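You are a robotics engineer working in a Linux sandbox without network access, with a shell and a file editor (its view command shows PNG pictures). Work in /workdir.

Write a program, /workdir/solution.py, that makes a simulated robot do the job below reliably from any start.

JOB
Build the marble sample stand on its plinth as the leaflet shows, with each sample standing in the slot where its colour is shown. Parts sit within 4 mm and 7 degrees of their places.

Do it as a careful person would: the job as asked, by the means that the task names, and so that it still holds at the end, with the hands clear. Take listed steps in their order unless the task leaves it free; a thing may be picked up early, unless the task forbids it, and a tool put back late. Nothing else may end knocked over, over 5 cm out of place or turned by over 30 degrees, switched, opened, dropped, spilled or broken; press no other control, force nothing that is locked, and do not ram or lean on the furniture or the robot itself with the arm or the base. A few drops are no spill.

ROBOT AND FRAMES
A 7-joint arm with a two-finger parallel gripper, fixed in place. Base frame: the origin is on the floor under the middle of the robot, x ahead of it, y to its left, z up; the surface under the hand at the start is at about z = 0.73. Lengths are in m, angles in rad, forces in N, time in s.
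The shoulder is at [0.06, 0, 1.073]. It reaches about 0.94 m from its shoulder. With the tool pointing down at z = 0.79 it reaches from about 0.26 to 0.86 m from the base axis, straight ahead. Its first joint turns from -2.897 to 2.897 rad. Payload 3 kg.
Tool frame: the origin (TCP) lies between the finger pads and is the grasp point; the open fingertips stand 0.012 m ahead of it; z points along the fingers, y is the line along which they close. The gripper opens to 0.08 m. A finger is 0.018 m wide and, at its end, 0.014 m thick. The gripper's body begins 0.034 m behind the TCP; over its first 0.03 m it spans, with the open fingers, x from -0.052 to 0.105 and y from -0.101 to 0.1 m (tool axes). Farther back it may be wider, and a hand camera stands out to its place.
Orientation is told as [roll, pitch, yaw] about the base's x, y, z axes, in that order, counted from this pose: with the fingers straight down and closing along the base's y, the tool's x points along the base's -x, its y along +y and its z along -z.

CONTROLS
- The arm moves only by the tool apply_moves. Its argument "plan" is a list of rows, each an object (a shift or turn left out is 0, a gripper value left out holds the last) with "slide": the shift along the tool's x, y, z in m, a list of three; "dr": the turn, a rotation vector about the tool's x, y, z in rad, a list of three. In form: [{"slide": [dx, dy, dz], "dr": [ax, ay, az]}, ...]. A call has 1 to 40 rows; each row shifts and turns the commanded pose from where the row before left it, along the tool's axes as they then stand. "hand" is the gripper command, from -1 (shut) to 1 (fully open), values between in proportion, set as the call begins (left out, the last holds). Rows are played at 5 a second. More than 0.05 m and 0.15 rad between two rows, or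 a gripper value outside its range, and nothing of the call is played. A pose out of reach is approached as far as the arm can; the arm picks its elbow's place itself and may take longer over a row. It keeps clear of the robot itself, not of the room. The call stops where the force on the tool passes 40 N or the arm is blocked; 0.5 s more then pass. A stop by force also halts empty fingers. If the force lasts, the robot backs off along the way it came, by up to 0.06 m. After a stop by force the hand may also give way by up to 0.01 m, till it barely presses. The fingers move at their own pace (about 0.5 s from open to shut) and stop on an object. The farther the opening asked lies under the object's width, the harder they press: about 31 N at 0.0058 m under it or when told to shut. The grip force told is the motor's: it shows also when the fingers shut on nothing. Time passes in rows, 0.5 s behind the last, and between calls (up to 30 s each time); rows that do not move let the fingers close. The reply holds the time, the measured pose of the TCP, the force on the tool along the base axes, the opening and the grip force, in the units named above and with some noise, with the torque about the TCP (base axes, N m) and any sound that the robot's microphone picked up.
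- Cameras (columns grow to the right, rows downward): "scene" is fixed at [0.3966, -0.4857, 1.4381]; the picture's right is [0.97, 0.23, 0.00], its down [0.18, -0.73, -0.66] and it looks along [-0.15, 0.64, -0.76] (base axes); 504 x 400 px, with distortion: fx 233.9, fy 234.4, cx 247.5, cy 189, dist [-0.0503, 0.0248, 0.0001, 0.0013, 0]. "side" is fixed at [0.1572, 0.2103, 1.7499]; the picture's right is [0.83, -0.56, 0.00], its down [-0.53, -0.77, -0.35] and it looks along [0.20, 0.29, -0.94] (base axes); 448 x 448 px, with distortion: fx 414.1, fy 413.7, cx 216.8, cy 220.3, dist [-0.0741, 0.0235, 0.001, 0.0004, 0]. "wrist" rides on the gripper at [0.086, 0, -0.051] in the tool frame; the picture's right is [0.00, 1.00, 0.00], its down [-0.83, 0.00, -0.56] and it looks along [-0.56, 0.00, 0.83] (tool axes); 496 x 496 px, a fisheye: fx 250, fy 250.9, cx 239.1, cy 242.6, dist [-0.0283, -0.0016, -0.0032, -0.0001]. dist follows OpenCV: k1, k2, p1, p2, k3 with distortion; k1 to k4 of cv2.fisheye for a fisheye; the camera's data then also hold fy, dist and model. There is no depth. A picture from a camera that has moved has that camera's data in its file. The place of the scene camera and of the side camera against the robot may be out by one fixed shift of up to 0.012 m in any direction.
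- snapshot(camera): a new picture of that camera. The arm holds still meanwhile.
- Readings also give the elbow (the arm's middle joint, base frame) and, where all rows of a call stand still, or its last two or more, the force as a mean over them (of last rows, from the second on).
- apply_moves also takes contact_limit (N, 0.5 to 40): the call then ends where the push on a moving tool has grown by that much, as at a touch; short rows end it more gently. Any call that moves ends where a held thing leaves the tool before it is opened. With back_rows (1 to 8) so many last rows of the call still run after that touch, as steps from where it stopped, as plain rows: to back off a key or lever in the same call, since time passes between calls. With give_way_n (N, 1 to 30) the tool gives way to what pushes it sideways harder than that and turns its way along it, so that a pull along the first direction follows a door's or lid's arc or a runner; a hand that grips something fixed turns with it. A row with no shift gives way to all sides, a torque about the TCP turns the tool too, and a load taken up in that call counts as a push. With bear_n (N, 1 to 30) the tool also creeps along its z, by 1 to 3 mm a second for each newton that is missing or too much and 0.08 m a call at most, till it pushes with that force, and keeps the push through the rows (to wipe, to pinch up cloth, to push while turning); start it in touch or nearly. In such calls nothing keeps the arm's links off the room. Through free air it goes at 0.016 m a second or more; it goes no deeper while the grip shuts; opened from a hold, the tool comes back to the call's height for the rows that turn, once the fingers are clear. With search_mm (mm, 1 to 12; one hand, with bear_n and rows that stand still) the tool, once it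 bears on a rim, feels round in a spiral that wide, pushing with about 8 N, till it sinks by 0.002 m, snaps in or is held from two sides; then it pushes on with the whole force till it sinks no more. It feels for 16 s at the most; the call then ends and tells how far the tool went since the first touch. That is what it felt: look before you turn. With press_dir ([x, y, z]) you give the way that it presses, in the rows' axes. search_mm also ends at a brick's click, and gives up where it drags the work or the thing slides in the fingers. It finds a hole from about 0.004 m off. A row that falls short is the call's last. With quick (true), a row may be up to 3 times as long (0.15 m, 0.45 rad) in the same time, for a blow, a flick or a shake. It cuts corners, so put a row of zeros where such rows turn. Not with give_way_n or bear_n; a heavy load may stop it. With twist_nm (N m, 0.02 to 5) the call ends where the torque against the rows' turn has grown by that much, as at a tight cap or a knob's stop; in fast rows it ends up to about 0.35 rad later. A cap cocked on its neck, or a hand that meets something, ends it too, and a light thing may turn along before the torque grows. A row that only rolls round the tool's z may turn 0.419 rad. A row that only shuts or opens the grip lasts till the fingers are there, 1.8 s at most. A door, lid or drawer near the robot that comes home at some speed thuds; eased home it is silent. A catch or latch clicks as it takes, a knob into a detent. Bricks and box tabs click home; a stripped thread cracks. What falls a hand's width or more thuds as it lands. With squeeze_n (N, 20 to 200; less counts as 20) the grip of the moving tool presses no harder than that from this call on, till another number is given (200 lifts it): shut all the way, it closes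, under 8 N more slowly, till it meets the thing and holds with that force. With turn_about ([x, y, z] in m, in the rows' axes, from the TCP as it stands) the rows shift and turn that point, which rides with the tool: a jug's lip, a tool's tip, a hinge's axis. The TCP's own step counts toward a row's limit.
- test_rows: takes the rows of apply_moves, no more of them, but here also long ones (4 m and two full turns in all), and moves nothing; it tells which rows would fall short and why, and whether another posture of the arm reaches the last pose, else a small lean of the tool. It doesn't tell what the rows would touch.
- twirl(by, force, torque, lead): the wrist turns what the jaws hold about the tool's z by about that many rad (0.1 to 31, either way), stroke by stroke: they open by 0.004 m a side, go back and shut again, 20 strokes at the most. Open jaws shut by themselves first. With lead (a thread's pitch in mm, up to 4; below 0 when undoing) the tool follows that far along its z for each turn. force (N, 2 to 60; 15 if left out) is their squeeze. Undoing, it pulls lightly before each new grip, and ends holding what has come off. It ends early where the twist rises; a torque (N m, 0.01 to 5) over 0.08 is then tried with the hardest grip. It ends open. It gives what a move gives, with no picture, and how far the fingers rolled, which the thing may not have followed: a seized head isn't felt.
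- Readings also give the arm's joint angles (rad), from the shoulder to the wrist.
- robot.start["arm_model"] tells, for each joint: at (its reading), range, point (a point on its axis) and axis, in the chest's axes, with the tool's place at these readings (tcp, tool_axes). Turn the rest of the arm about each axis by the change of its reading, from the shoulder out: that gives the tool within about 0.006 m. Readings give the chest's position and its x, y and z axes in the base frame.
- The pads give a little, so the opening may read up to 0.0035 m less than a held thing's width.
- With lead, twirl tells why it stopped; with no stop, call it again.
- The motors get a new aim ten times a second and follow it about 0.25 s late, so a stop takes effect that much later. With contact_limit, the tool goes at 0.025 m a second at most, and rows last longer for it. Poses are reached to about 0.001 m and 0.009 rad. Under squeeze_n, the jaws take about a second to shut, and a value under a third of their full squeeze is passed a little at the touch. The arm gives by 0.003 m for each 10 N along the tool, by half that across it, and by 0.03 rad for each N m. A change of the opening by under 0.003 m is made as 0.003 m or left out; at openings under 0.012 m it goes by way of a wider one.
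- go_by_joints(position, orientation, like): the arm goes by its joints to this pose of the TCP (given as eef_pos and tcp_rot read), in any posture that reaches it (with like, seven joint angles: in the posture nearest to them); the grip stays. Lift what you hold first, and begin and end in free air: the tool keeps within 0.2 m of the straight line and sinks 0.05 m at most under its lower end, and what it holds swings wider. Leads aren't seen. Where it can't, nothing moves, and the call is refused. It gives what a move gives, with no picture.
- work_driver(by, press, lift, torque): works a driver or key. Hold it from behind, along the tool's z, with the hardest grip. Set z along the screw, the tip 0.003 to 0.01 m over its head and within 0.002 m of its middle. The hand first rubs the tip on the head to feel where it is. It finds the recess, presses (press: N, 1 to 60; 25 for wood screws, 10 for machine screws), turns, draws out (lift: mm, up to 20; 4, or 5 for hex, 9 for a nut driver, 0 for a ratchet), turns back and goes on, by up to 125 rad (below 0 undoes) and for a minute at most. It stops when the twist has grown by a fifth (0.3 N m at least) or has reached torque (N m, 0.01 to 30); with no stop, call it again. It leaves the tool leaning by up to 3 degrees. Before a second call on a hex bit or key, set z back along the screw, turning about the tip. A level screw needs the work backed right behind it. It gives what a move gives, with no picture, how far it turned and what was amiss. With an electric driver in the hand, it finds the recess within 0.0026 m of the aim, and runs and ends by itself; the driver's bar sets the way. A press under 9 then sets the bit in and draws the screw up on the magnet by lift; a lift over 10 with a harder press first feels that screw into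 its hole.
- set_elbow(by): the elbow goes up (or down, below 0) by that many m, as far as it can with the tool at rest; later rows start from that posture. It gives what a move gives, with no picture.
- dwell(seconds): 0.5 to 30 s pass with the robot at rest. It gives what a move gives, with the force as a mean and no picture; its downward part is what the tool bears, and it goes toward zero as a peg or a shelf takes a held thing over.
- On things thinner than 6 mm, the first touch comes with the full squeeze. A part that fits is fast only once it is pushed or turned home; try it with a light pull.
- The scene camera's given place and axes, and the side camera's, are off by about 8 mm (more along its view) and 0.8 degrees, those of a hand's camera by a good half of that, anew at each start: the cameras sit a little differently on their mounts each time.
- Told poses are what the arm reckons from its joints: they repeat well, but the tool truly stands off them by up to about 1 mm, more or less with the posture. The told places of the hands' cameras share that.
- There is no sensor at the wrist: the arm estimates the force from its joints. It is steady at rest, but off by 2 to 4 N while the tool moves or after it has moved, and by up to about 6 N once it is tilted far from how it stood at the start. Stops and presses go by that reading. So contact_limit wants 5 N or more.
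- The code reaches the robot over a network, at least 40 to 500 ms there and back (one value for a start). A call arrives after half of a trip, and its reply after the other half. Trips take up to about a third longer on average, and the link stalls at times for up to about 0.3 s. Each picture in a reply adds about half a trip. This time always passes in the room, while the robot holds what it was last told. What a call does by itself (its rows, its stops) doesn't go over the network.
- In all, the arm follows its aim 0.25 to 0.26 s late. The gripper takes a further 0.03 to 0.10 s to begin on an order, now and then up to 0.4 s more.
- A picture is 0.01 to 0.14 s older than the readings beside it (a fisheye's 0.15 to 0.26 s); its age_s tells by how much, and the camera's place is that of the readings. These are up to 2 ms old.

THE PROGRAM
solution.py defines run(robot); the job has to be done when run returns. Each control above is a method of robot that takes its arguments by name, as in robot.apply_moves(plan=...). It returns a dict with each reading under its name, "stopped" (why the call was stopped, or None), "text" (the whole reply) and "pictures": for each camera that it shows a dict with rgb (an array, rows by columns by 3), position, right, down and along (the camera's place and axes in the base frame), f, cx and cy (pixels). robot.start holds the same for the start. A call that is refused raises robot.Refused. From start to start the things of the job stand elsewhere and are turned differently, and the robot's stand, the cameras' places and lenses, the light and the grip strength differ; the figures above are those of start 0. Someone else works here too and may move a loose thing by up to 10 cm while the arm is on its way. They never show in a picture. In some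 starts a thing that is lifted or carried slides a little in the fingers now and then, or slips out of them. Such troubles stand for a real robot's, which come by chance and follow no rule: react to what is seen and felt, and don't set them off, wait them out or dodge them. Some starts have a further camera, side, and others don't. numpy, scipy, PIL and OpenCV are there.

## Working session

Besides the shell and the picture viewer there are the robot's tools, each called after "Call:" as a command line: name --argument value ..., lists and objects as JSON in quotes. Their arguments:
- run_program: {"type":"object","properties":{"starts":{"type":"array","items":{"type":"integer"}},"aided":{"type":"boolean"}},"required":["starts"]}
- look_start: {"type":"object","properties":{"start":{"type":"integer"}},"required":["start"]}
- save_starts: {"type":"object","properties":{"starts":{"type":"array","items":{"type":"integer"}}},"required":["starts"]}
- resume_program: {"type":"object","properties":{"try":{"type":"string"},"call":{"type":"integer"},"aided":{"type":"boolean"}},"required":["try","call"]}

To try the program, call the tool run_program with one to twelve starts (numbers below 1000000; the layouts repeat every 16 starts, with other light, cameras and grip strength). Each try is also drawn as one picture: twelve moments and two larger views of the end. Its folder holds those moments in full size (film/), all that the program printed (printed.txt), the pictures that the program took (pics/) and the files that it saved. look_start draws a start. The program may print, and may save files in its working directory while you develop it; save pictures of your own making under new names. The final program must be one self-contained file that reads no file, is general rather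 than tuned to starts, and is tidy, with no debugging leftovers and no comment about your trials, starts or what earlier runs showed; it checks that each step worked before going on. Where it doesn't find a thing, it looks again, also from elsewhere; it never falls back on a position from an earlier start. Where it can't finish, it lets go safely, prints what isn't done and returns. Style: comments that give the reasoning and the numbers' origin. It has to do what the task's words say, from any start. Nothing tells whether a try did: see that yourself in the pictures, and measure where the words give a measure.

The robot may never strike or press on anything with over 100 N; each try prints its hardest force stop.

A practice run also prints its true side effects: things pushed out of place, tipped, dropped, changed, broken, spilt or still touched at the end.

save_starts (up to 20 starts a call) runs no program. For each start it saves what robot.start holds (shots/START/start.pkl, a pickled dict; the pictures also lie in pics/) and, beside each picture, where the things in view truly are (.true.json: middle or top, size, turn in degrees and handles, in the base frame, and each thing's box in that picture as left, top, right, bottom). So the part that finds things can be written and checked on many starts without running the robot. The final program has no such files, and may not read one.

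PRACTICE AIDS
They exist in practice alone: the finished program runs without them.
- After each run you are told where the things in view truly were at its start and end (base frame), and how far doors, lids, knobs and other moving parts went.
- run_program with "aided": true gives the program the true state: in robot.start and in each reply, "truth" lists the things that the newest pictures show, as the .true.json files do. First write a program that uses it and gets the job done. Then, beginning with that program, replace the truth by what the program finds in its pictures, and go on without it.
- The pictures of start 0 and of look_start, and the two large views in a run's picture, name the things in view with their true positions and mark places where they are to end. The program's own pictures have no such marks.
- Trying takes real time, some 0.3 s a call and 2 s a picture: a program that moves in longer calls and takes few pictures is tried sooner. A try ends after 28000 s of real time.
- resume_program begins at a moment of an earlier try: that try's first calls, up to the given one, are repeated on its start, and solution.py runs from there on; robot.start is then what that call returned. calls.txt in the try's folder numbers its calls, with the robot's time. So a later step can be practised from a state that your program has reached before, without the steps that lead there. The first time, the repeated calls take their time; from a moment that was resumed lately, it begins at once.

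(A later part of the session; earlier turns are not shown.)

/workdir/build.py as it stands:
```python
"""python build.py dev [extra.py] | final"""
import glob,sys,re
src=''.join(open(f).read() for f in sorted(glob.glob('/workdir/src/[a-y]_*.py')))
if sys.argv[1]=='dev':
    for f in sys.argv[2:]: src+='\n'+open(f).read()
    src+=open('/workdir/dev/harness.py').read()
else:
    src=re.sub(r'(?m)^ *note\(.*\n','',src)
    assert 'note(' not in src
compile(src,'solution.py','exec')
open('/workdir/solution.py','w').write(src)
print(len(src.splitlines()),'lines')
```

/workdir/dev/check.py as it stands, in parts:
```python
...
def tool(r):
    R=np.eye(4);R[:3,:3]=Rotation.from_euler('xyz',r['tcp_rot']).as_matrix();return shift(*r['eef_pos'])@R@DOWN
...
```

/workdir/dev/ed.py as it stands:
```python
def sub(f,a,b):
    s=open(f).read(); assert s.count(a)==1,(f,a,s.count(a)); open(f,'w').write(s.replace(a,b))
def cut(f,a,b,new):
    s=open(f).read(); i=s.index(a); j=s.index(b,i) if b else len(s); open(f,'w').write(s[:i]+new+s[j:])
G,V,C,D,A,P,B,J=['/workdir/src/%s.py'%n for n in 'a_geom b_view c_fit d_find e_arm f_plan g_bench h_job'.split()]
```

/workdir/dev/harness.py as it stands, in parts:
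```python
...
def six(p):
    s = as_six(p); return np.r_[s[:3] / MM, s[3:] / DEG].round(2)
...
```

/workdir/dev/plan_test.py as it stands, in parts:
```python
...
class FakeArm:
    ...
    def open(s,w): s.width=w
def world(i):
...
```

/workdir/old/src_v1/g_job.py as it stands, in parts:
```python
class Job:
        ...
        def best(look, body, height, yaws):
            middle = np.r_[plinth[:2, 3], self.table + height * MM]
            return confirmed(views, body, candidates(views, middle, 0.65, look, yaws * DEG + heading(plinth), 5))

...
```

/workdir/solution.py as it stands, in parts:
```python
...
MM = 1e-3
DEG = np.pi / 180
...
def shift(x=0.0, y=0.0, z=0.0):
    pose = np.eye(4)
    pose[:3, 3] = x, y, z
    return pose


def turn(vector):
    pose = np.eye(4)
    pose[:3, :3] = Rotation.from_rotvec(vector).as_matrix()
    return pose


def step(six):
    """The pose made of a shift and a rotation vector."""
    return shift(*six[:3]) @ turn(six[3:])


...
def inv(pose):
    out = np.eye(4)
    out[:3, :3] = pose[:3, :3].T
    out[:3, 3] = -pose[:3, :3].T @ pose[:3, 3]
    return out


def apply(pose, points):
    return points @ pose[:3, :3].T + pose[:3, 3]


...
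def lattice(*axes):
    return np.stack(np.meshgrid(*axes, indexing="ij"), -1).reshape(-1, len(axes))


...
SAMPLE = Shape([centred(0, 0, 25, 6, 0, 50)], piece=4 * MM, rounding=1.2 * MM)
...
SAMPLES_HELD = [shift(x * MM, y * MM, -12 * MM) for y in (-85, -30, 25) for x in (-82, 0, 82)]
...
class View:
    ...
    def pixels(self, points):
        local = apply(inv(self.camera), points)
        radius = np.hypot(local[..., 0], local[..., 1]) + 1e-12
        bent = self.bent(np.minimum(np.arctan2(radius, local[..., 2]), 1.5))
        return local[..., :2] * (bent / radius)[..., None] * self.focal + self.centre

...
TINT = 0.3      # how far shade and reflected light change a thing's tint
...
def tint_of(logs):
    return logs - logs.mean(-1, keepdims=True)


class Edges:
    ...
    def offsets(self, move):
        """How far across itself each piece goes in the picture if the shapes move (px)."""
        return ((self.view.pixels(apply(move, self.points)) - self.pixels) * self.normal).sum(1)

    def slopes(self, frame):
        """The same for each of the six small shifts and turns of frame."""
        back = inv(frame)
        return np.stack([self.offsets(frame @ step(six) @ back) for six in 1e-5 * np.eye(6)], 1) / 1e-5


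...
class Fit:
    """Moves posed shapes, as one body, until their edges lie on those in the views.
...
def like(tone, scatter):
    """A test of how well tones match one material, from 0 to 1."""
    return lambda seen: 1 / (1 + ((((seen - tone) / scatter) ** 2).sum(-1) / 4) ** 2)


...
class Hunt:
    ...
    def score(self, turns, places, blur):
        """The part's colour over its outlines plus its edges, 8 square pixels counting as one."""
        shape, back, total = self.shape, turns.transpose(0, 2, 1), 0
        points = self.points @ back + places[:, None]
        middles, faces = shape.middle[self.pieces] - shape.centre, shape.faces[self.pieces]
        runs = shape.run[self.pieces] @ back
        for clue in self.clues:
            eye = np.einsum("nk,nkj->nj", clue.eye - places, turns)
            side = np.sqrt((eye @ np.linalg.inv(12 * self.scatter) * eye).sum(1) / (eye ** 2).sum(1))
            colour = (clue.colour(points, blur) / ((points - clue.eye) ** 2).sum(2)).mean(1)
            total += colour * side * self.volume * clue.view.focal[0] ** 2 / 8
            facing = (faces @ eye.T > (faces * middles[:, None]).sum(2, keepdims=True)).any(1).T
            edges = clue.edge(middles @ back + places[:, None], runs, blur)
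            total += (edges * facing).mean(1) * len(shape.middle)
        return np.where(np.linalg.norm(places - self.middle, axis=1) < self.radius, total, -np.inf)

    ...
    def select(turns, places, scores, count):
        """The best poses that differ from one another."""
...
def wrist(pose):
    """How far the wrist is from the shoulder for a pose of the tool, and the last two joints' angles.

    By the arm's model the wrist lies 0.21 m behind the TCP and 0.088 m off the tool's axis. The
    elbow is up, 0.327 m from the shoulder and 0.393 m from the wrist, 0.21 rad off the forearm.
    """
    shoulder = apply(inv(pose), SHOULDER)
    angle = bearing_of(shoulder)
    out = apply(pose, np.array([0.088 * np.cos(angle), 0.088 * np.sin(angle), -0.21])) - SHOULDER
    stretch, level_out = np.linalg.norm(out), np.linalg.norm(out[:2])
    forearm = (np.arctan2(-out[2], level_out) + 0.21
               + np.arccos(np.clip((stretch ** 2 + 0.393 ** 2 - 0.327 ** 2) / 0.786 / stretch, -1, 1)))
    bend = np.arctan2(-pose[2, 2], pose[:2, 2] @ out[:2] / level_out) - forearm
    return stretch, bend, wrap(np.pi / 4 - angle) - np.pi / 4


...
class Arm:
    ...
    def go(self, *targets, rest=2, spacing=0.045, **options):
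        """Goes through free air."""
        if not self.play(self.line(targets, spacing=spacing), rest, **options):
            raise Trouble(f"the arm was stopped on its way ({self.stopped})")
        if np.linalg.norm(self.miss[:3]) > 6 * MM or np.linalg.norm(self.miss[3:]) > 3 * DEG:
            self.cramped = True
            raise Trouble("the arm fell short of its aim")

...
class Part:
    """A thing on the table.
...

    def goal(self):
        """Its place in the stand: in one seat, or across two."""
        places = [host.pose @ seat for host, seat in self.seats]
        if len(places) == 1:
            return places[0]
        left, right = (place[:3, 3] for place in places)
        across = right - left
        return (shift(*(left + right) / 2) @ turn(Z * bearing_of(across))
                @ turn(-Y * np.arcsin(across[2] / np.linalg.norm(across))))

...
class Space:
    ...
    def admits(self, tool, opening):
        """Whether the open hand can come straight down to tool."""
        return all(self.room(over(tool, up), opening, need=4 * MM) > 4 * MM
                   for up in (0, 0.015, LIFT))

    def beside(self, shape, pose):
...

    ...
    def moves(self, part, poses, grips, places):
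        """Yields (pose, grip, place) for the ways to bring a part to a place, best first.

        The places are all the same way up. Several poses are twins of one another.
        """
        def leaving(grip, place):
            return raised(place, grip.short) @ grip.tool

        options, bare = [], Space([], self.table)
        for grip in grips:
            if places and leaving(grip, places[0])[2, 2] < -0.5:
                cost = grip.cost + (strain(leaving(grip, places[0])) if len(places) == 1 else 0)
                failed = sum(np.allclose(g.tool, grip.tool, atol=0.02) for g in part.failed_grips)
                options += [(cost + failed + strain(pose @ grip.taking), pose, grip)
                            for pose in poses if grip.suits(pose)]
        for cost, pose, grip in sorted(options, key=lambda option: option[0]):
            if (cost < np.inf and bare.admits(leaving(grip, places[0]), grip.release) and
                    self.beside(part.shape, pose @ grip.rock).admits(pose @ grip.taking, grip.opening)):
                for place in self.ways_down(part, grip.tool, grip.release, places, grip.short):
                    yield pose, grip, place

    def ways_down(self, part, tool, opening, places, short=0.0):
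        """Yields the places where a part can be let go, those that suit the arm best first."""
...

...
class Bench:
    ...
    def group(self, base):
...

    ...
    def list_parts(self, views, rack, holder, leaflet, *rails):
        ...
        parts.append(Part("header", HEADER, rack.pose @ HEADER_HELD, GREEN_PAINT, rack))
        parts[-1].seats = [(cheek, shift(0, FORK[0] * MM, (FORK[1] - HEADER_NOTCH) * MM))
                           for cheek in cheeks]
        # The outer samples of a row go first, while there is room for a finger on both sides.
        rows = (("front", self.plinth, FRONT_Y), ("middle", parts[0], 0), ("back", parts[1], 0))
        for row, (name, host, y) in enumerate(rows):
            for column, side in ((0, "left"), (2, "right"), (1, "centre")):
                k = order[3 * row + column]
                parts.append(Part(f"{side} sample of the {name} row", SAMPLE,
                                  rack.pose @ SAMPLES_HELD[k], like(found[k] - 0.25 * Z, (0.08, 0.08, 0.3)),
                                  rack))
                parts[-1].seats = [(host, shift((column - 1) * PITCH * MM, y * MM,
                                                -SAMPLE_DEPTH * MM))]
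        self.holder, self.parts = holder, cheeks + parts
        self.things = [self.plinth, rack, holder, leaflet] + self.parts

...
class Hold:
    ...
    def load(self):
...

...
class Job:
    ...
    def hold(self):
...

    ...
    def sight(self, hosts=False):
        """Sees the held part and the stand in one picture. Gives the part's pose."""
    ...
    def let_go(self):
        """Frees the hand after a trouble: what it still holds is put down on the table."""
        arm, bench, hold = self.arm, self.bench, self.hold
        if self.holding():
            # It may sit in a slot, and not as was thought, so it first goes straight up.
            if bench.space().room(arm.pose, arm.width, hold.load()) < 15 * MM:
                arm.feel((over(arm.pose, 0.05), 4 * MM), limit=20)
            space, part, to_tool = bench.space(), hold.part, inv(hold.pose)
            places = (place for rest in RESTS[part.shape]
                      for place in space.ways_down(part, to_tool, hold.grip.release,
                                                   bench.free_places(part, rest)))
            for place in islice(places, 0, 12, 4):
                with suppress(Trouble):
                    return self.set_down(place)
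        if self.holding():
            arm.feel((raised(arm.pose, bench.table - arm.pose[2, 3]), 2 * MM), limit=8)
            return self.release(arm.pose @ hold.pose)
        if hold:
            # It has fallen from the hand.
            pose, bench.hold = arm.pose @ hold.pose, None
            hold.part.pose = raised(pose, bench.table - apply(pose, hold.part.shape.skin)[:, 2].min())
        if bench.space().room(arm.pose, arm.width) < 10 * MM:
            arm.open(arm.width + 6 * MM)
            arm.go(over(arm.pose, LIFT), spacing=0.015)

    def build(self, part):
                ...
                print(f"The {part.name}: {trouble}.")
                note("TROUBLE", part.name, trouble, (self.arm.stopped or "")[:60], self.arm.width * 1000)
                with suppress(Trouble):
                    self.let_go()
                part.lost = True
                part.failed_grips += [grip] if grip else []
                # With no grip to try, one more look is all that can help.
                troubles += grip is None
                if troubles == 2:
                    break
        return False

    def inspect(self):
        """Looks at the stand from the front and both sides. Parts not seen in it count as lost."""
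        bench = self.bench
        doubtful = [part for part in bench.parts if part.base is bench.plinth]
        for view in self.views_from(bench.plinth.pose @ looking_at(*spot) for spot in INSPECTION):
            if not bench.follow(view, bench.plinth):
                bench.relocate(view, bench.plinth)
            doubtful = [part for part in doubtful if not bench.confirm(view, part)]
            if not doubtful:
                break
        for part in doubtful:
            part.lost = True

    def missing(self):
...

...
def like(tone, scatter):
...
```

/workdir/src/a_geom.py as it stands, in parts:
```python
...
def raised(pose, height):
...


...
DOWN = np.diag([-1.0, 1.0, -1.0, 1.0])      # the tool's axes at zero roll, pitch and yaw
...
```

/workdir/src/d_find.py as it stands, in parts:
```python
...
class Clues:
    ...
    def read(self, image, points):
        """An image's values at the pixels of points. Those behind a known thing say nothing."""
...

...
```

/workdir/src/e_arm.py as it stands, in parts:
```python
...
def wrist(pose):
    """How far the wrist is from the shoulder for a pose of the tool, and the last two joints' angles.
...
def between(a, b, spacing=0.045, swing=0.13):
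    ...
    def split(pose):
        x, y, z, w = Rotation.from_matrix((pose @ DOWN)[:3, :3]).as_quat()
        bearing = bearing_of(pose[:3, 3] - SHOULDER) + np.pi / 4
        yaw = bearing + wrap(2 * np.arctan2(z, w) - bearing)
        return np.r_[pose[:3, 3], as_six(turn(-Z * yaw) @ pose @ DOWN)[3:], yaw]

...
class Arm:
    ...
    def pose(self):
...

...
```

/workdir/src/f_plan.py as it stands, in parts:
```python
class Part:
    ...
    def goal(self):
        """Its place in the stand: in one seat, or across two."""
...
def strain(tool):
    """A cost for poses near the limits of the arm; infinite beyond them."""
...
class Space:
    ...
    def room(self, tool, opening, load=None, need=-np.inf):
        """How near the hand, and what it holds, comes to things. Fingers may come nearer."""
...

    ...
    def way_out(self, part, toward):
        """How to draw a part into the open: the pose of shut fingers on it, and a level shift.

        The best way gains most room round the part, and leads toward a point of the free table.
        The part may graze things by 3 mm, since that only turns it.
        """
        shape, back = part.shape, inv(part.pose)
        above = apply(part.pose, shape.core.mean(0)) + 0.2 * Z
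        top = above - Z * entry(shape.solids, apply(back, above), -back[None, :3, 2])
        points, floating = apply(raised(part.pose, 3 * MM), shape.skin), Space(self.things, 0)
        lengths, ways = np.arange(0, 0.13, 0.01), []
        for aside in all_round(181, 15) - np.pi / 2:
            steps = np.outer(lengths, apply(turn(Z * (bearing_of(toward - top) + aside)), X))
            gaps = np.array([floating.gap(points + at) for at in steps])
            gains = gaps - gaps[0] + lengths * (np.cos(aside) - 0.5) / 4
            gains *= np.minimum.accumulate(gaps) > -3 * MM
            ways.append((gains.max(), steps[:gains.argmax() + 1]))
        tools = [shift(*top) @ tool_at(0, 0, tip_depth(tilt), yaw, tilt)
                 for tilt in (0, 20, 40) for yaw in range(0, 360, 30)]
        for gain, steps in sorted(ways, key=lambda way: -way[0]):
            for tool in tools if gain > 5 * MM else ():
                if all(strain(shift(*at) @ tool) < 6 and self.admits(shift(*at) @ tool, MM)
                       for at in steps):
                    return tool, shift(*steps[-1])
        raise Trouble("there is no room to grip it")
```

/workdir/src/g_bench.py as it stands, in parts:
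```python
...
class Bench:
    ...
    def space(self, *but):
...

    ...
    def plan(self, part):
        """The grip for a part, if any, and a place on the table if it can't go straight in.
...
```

```bash
cd /workdir && python - <<'E'
exec(open('dev/ed.py').read())
sub(P,'''                 for tilt in (0, 20, 40) for yaw in range(0, 360, 30)]
''','''                 for tilt in (0, 20, 40) for yaw in range(0, 360, 30)]
        tools.sort(key=lambda tool: strain(tool) + 10 * tool[2, 2])
''')
E
cat > /tmp/t.py <<'E'
import sys;sys.argv=['x']
exec(open('/workdir/dev/plan_test.py').read().split("if __name__")[0])
note=lambda *a:None
for i in range(16):
    j=world(i);b=j.bench
    for p in b.parts[:4]: p.pose=p.goal();p.base=b.plinth
    p=b.parts[4];g,pl=b.plan(p)
    t=p.pose@g.taking;u=p.pose@g.tool;sp=b.space(p)
    print(i,'rock',round(six(g.rock)[3]),six(g.tool@DOWN),'stretch',round(wrist(t)[0],3),[round(wrist(raised(u,h))[0],3) for h in (0,.022,.05)],'room',[round(sp.room(x,.006)*1000) for x in (t,u,raised(u,.012),raised(u,.022),raised(u,.05))])
E
python /tmp/t.py; grep -h "grip header" runs/023*/notes.txt runs/02[12]*/notes.txt | cut -c1-150
```

```text
0 rock 3 [ 45.     0.    36.    23.49  -0.   178.46] stretch 0.672 [np.float64(0.68), np.float64(0.677), np.float64(0.674)] room [5, 1, 2, 5, 15]
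1 rock 0 [ 45.   0.  36.   0.   0. 180.] stretch 0.498 [np.float64(0.498), np.float64(0.494), np.float64(0.491)] room [16, 16, 28, 30, 30]
2 rock 0 [ 45.   0.  36.   0.   0. 180.] stretch 0.637 [np.float64(0.637), np.float64(0.634), np.float64(0.631)] room [16, 16, 23, 23, 23]
3 rock 6 [ 45.     0.    36.    15.69  -0.   179.32] stretch 0.69 [np.float64(0.711), np.float64(0.708), np.float64(0.706)] room [6, -1, 1, 6, 16]
4 rock 0 [ 45.   0.  36.   0.   0. 180.] stretch 0.635 [np.float64(0.635), np.float64(0.632), np.float64(0.63)] room [14, 14, 15, 18, 18]
5 rock 0 [ 45.   0.  36.   0.   0. 180.] stretch 0.55 [np.float64(0.55), np.float64(0.547), np.float64(0.544)] room [16, 16, 27, 30, 30]
6 rock 0 [ 45.     0.    36.    31.26  -0.   177.27] stretch 0.681 [np.float64(0.681), np.float64(0.678), np.float64(0.675)] room [12, 12, 16, 16, 16]
7 rock 0 [ 45.   0.  36.   0.   0. 180.] stretch 0.643 [np.float64(0.643), np.float64(0.641), np.float64(0.638)] room [16, 16, 28, 30, 30]
8 rock 0 [ 25.   0.  36.   0.   0. 180.] stretch 0.666 [np.float64(0.666), np.float64(0.663), np.float64(0.661)] room [16, 16, 20, 25, 30]
9 rock 0 [ 45.   0.  36.   0.   0. 180.] stretch 0.627 [np.float64(0.627), np.float64(0.624), np.float64(0.622)] room [11, 11, 17, 22, 30]
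10 rock 0 [ 45.   0.  36.   0.   0. 180.] stretch 0.585 [np.float64(0.585), np.float64(0.582), np.float64(0.579)] room [16, 16, 28, 30, 30]
11 rock 0 [ 45.   0.  36.   0.   0. 180.] stretch 0.617 [np.float64(0.617), np.float64(0.614), np.float64(0.611)] room [16, 16, 28, 30, 30]
12 rock 6 [ 45.   0.  36.   0.   0. 180.] stretch 0.69 [np.float64(0.711), np.float64(0.709), np.float64(0.707)] room [6, 7, 9, 18, 19]
13 rock 0 [ 25.   0.  36.   0.   0. 180.] stretch 0.582 [np.float64(0.582), np.float64(0.579), np.float64(0.576)] room [12, 12, 14, 20, 30]
14 rock 0 [ 45.   0.  36.   0.   0. 180.] stretch 0.61 [np.float64(0.61), np.float64(0.607), np.float64(0.604)] room [16, 16, 28, 30, 30]
15 rock 6 [80.  0. 42.  0. 15.  0.] stretch 0.712 [np.float64(0.733), np.float64(0.731), np.float64(0.728)] room [10, 16, 19, 22, 30]
[124] grip header 1.67 [45.0, 0.0, 36.0, 15.69, -0.0, 179.32] 3.0 0.0 [0.68, 0.75, -0.94] False
[144] grip header 2.8 [25.0, 0.0, 36.0, 0.0, 0.0, 180.0] 6.0 0.0 [0.68, 0.84, -0.91] False
[120] grip header 0.0 [45.0, 0.0, 36.0, 0.0, 0.0, 180.0] 0.0 0.0 [0.5, 0.46, -1.2] False
[138] grip header 0.67 [45.0, 0.0, 36.0, 15.69, -0.0, 179.32] 0.0 0.0 [0.49, 0.37, -1.29] False
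[128] grip header 0.0 [45.0, 0.0, 36.0, 0.0, 0.0, 180.0] 0.0 0.0 [0.64, 0.78, -1.21] False
[146] grip header 0.67 [45.0, 0.0, 36.0, 15.69, -0.0, 179.32] 0.0 0.0 [0.63, 0.69, -1.28] False
[179] grip header 2.67 [45.0, 0.0, 36.0, 15.69, -0.0, 179.32] 6.0 0.0 [0.69, 0.79, -1.29] False
[120] grip header 0.0 [45.0, 0.0, 36.0, 0.0, 0.0, 180.0] 0.0 0.0 [0.64, 0.78, -0.98] False
[138] grip header 0.0 [45.0, 0.0, 36.0, 0.0, 0.0, 180.0] 0.0 0.0 [0.64, 0.78, -0.98] False
[116] grip header 0.0 [45.0, 0.0, 36.0, 0.0, 0.0, 180.0] 0.0 0.0 [0.55, 0.57, -1.05] False
[134] grip header 0.67 [45.0, 0.0, 36.0, 15.69, -0.0, 179.32] 0.0 0.0 [0.54, 0.44, -1.13] False
[126] grip header 2.0 [45.0, 0.0, 36.0, 23.49, -0.0, 178.46] 3.0 0.0 [0.67, 0.74, -1.3] False
[120] grip header 0.0 [45.0, 0.0, 36.0, 0.0, 0.0, 180.0] 0.0 0.0 [0.64, 0.8, -1.18] False
[140] grip header 0.67 [45.0, 0.0, 36.0, 15.69, -0.0, 179.32] 0.0 0.0 [0.63, 0.7, -1.26] False
[179] grip header 1.67 [45.0, 0.0, 36.0, 15.69, -0.0, 179.32] 3.0 0.0 [0.68, 0.75, -0.95] False
[118] grip header 2.67 [45.0, 0.0, 36.0, 15.69, -0.0, 179.32] 6.0 0.0 [0.69, 0.78, -1.29] False
[116] grip header 0.0 [45.0, 0.0, 36.0, 0.0, 0.0, 180.0] 0.0 0.0 [0.55, 0.57, -1.05] False
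[130] grip header 8.0 [80.0, 0.0, 36.0, 0.0, 15.0, 0.0] 6.0 0.0 [0.71, 0.89, 1.77] False
[122] grip header 0.0 [45.0, 0.0, 36.0, 0.0, 0.0, 180.0] 0.0 0.0 [0.59, 0.65, -1.35] False
[118] grip header 0.0 [45.0, 0.0, 36.0, 0.0, 0.0, 180.0] 0.0 0.0 [0.62, 0.73, -1.17] False
[116] grip header 2.0 [45.0, 0.0, 36.0, 0.0, 0.0, 180.0] 6.0 0.0 [0.69, 0.85, -1.14] False
[112] grip header 0.8 [25.0, 0.0, 36.0, 0.0, 0.0, 180.0] 0.0 0.0 [0.58, 0.64, -0.94] False
[120] grip header 0.0 [45.0, 0.0, 36.0, 0.0, 0.0, 180.0] 0.0 0.0 [0.61, 0.71, -0.98] False
[118] grip header 9.0 [80.0, 0.0, 42.0, 0.0, 15.0, 0.0] 6.0 0.0 [0.71, 0.9, 1.77] False
[122] grip header 1.67 [45.0, 0.0, 36.0, 15.69, -0.0, 179.32] 3.0 0.0 [0.68, 0.76, -0.95] False
[124] grip header 0.0 [45.0, 0.0, 36.0, 0.0, 0.0, 180.0] 0.0 0.0 [0.5, 0.46, -1.2] False
```

```bash
cd /workdir && grep -n '.\{101,\}' src/*.py | grep -v ':\s*note(' | cut -c1-170; python -m pyflakes --version 2>/dev/null; python -m pycodestyle --version 2>/dev/null
```

```text
src/b_view.py:36:        return np.c_[flat * (np.sin(angle) / radius)[:, None], np.cos(angle)] @ self.camera[:3, :3].T
src/c_fit.py:35:            middle = shape.middle + shape.rounding * ((shares[..., None] * shape.faces).sum(1) - out)
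src/c_fit.py:62:        place = offsets[12:-12] + 0.25 * (before - after) / np.minimum(before - 2 * here + after, -1e-9)
src/c_fit.py:72:            quality /= 1 + (np.linalg.norm(tint_of(np.array(inner)) - tint, axis=3).min(0) / TINT) ** 4
src/c_fit.py:84:        return np.stack([self.offsets(frame @ step(six) @ back) for six in 1e-5 * np.eye(6)], 1) / 1e-5
src/c_fit.py:149:        table = (quality[:, None] / (1 + ((place[:, None] - bins[:, None]) / width) ** 2) ** 2).max(2)
src/d_find.py:188:        return image[where] * (np.linalg.norm(points - self.eye, axis=-1) < self.depth[where] + 2 * MM)
src/d_find.py:195:        along = (self.view.pixels(middles + runs / 2) - self.view.pixels(middles - runs / 2)) @ (1, 1j)
src/d_find.py:196:        return -(self.read(self.edges[blur], middles) * along.conj() ** 2).real / (abs(along) + 1e-6)
src/d_find.py:224:            side = np.sqrt((eye @ np.linalg.inv(12 * self.scatter) * eye).sum(1) / (eye ** 2).sum(1))
src/d_find.py:244:        """Jolts each pose about one of its points, by about size at its ends, and keeps the best."""
src/d_find.py:278:        return [shift(*place) @ turn(Rotation.from_matrix(axes).as_rotvec()) @ shift(*-self.shape.centre)
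src/e_arm.py:19:    With the tool upright, the part of the picture that the hand leaves free is centred at 20 degrees.
src/e_arm.py:33:    """How far the wrist is from the shoulder for a pose of the tool, and the last two joints' angles.
src/e_arm.py:43:               + np.arccos(np.clip((stretch ** 2 + 0.393 ** 2 - 0.327 ** 2) / 0.786 / stretch, -1, 1)))
src/e_arm.py:49:    """The stretched arm gives 0.719 m. The wrist bends to -0.57 and turns from -3.65 to 2.08 rad."""
src/e_arm.py:158:        """Goes to a pose close by. Joints at rest stick, so all are set moving by a small detour."""
src/f_plan.py:69:    poses = [turn(axis * degrees * DEG) @ shift(*-shape.centre) for axis, degrees in ((X, 0), *turns)]
src/f_plan.py:155:             (X, 50, lattice([0], [0], [25, 33, 41, 12])), (Z, 50, lattice([0, -13, 13], [0], [25]))],
src/f_plan.py:284:                    self.beside(part.shape, pose @ grip.rock).admits(pose @ grip.taking, grip.opening)):
src/g_bench.py:143:                                  rack.pose @ SAMPLES_HELD[k], like(found[k] - 0.25 * Z, (0.08, 0.08, 0.3)),
src/g_bench.py:217:        return [pose @ centre @ turn(X * roll) @ inv(centre) for pose in poses for roll in rolls][:12]
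src/h_job.py:39:        return Fit([view], [(shape, pose)], view.hand @ self.level, sigma, others, span, start, tint)
src/h_job.py:76:        """Goes to target clear of things, and sets the fingers on the way if an opening is given."""
src/h_job.py:156:        """Learns from the first part held where the middle of the fingers is, across the picture."""
src/h_job.py:310:            hold.part.pose = raised(pose, bench.table - apply(pose, hold.part.shape.skin)[:, 2].min())
src/h_job.py:326:                if any(host is part for other in bench.group(bench.plinth) for host, _ in other.seats):
src/h_job.py:365:        return [part for part in self.bench.parts if part.lost or part.base is not self.bench.plinth]
```

```bash
cd /workdir && python - <<'E'
exec(open('dev/ed.py').read())
s=open(G).read()
open(G,'w').write('''"""Builds the marble sample stand on its plinth as the leaflet shows.

All is found with the wrist camera: roughly by colour, then closely by fitting the edges of box
models. The colour for each slot is read from the leaflet. The parts go in by the leaflet's steps:
cheeks, rails, header, samples. Each is seen in the fingers together with the stand, lined up,
lowered by feel, and checked in a new picture once it has been let go. A part that has been moved
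or has fallen is looked for again, and is set upright on the table first if need be.
"""

'''+s)
sub(V,'''        return np.c_[flat * (np.sin(angle) / radius)[:, None], np.cos(angle)] @ self.camera[:3, :3].T
''','''        local = np.c_[flat * (np.sin(angle) / radius)[:, None], np.cos(angle)]
        return local @ self.camera[:3, :3].T
''')
sub(C,'''            middle = shape.middle + shape.rounding * ((shares[..., None] * shape.faces).sum(1) - out)
''','''            inset = (shares[..., None] * shape.faces).sum(1) - out
            middle = shape.middle + shape.rounding * inset
''')
sub(C,'''        place = offsets[12:-12] + 0.25 * (before - after) / np.minimum(before - 2 * here + after, -1e-9)
''','''        # A parabola through three slopes gives the steepest place to a fraction of a pixel.
        bend = np.minimum(before - 2 * here + after, -1e-9)
        place = offsets[12:-12] + 0.25 * (before - after) / bend
''')
sub(C,'''            quality /= 1 + (np.linalg.norm(tint_of(np.array(inner)) - tint, axis=3).min(0) / TINT) ** 4
''','''            unlike = np.linalg.norm(tint_of(np.array(inner)) - tint, axis=3).min(0)
            quality /= 1 + (unlike / TINT) ** 4
''')
sub(C,'''        back = inv(frame)
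        return np.stack([self.offsets(frame @ step(six) @ back) for six in 1e-5 * np.eye(6)], 1) / 1e-5
''','''        moves = [frame @ step(six) @ inv(frame) for six in 1e-5 * np.eye(6)]
        return np.stack([self.offsets(move) for move in moves], 1) / 1e-5
''')
sub(C,'''        table = (quality[:, None] / (1 + ((place[:, None] - bins[:, None]) / width) ** 2) ** 2).max(2)
''','''        misses = place[:, None] - bins[:, None]
        table = (quality[:, None] / (1 + (misses / width) ** 2) ** 2).max(2)
''')
sub(D,'''        return image[where] * (np.linalg.norm(points - self.eye, axis=-1) < self.depth[where] + 2 * MM)
''','''        away = np.linalg.norm(points - self.eye, axis=-1)
        return image[where] * (away < self.depth[where] + 2 * MM)
''')
sub(D,'''        along = (self.view.pixels(middles + runs / 2) - self.view.pixels(middles - runs / 2)) @ (1, 1j)
        return -(self.read(self.edges[blur], middles) * along.conj() ** 2).real / (abs(along) + 1e-6)
''','''        along = self.view.pixels(middles + runs / 2) - self.view.pixels(middles - runs / 2)
        along, square = along @ (1, 1j), self.read(self.edges[blur], middles)
        return -(square * along.conj() ** 2).real / (abs(along) + 1e-6)
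''')
sub(D,'''            side = np.sqrt((eye @ np.linalg.inv(12 * self.scatter) * eye).sum(1) / (eye ** 2).sum(1))
''','''            # Its outline's area is about its volume over its depth along the line of sight.
            depth = np.sqrt((eye ** 2).sum(1) / (eye @ np.linalg.inv(12 * self.scatter) * eye).sum(1))
''')
sub(D,"total += colour * side * self.volume *","total += colour * self.volume / depth *")
sub(D,'''"""Jolts each pose about one of its points, by about size at its ends, and keeps the best."""''','''"""Jolts each pose about one of its points, by about size at its ends; keeps the best."""''')
sub(D,'''        return [shift(*place) @ turn(Rotation.from_matrix(axes).as_rotvec()) @ shift(*-self.shape.centre)
                for axes, place in zip(*self.select(turns, places, scores, 8))]
''','''        turns, places = self.select(turns, places, scores, 8)
        return [step(np.r_[place, vector]) @ shift(*-self.shape.centre)
                for place, vector in zip(places, Rotation.from_matrix(turns).as_rotvec())]
''')
sub(A,"With the tool upright, the part of the picture that the hand leaves free is centred at 20 degrees.","With the tool upright, what the hand leaves free of the picture is centred at 20 degrees.")
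sub(A,"How far the wrist is from the shoulder for a pose of the tool, and the last two joints' angles.","For a pose of the tool: the wrist's distance from the shoulder, and the last two joints.")
sub(A,'''    forearm = (np.arctan2(-out[2], level_out) + 0.21
               + np.arccos(np.clip((stretch ** 2 + 0.393 ** 2 - 0.327 ** 2) / 0.786 / stretch, -1, 1)))
''','''    cosine = (stretch ** 2 + 0.393 ** 2 - 0.327 ** 2) / (2 * 0.393 * stretch)
    forearm = np.arctan2(-out[2], level_out) + 0.21 + np.arccos(np.clip(cosine, -1, 1))
''')
sub(A,"The stretched arm gives 0.719 m. The wrist bends to -0.57 and turns from -3.65 to 2.08 rad.","The arm stretches to 0.719 m. The wrist bends to -0.57 and turns from -3.65 to 2.08 rad.")
sub(A,"Goes to a pose close by. Joints at rest stick, so all are set moving by a small detour.","Goes to a pose close by. Joints at rest stick, so a small detour sets them all moving.")
sub(P,'''    poses = [turn(axis * degrees * DEG) @ shift(*-shape.centre) for axis, degrees in ((X, 0), *turns)]
''','''    poses = [turn(axis * degrees * DEG) @ shift(*-shape.centre)
             for axis, degrees in ((X, 0), *turns)]
''')
sub(P,'''             (X, 50, lattice([0], [0], [25, 33, 41, 12])), (Z, 50, lattice([0, -13, 13], [0], [25]))],
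''','''             (X, 50, lattice([0], [0], [25, 33, 41, 12])),
             (Z, 50, lattice([0, -13, 13], [0], [25]))],
''')
sub(P,'''            if (cost < np.inf and bare.admits(leaving(grip, places[0]), grip.release) and
                    self.beside(part.shape, pose @ grip.rock).admits(pose @ grip.taking, grip.opening)):
                for place in self.ways_down(part, grip.tool, grip.release, places, grip.short):
                    yield pose, grip, place
''','''            if cost == np.inf or not bare.admits(leaving(grip, places[0]), grip.release):
                continue
            if self.beside(part.shape, pose @ grip.rock).admits(pose @ grip.taking, grip.opening):
                for place in self.ways_down(part, grip.tool, grip.release, places, grip.short):
                    yield pose, grip, place
''')
sub(B,'''                parts.append(Part(f"{side} sample of the {name} row", SAMPLE,
                                  rack.pose @ SAMPLES_HELD[k], like(found[k] - 0.25 * Z, (0.08, 0.08, 0.3)),
                                  rack))
''','''                # Its sides are darker than its top, from which the colour was taken.
                looks = like(found[k] - (0, 0, 0.25), (0.08, 0.08, 0.3))
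                parts.append(Part(f"{side} sample of the {name} row", SAMPLE,
                                  rack.pose @ SAMPLES_HELD[k], looks, rack))
''')
sub(B,'''        return [pose @ centre @ turn(X * roll) @ inv(centre) for pose in poses for roll in rolls][:12]
''','''        rolls = [centre @ turn(X * roll) @ inv(centre) for roll in rolls]
        return [pose @ roll for pose in poses for roll in rolls][:12]
''')
sub(J,'''        return Fit([view], [(shape, pose)], view.hand @ self.level, sigma, others, span, start, tint)
''','''        frame = view.hand @ self.level
        return Fit([view], [(shape, pose)], frame, sigma, others, span, start, tint)
''')
sub(J,"Goes to target clear of things, and sets the fingers on the way if an opening is given.","Goes to target clear of things, setting the fingers on the way to a given opening.")
sub(J,"Learns from the first part held where the middle of the fingers is, across the picture.","Learns from the first part held where the fingers' middle is, across the picture.")
sub(J,'''            pose, bench.hold = arm.pose @ hold.pose, None
            hold.part.pose = raised(pose, bench.table - apply(pose, hold.part.shape.skin)[:, 2].min())
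''','''            bench.hold, height = None, apply(arm.pose, hold.load())[:, 2].min() - bench.table
            hold.part.pose = raised(arm.pose @ hold.pose, -height)
''')
sub(J,'''                if any(host is part for other in bench.group(bench.plinth) for host, _ in other.seats):
''','''                if any(other.rests_on(part) for other in bench.group(bench.plinth)):
''')
sub(P,'''    def goal(self):''','''    def rests_on(self, part):
        return any(host is part for host, _ in self.seats)

    def goal(self):''')
sub(J,'''        return [part for part in self.bench.parts if part.lost or part.base is not self.bench.plinth]
''','''        bench = self.bench
        return [part for part in bench.parts if part.lost or part.base is not bench.plinth]
''')
sub(J,'''                if troubles == 2:
                    break
        return False
''','''                if troubles == 2:
                    break
        return part not in self.missing()
''')
E
grep -n '.\{101,\}' src/*.py | grep -v ':\s*note(' | cut -c1-170; python build.py final; python - <<'E'
import ast,builtins,collections,re
s=open('/workdir/solution.py').read();t=ast.parse(s)
names=collections.Counter(re.findall(r'[A-Za-z_][A-Za-z_0-9]*',s))
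defs=[n.name for n in ast.walk(t) if isinstance(n,(ast.FunctionDef,ast.ClassDef))]
defs+=[n.id for n in ast.walk(t) if isinstance(n,ast.Name) and isinstance(n.ctx,ast.Store)]
defs+=[n.attr for n in ast.walk(t) if isinstance(n,ast.Attribute) and isinstance(n.ctx,ast.Store)]
loads={n.id for n in ast.walk(t) if isinstance(n,ast.Name) and isinstance(n.ctx,ast.Load)}|{n.attr for n in ast.walk(t) if isinstance(n,ast.Attribute) and isinstance(n.ctx,ast.Load)}
print(sorted(set(defs)-loads))
for f in ast.walk(t):
    if isinstance(f,ast.FunctionDef):
        st={n.id for n in ast.walk(f) if isinstance(n,ast.Name) and isinstance(n.ctx,ast.Store)}|{a.arg for a in f.args.args}
        ld={n.id for n in ast.walk(f) if isinstance(n,ast.Name) and isinstance(n.ctx,ast.Load)}
        if st-ld-{'_'}: print(f.name,st-ld-{'_'})
E
```

```text
src/d_find.py:227:            depth = np.sqrt((eye ** 2).sum(1) / (eye @ np.linalg.inv(12 * self.scatter) * eye).sum(1))
1982 lines
['_', '__init__']
between {'y', 'x'}
split {'y', 'x'}
```

```bash
cd /workdir && python - <<'E'
exec(open('dev/ed.py').read())
sub(D,'''            depth = np.sqrt((eye ** 2).sum(1) / (eye @ np.linalg.inv(12 * self.scatter) * eye).sum(1))
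''','''            scaled = eye @ np.linalg.inv(12 * self.scatter)
            depth = np.sqrt((eye * eye).sum(1) / (scaled * eye).sum(1))
''')
sub(A,"x, y, z, w = Rotation.from_matrix((pose @ DOWN)[:3, :3]).as_quat()","z, w = Rotation.from_matrix((pose @ DOWN)[:3, :3]).as_quat()[2:]")
E
python build.py dev
```

```text
2066 lines
```

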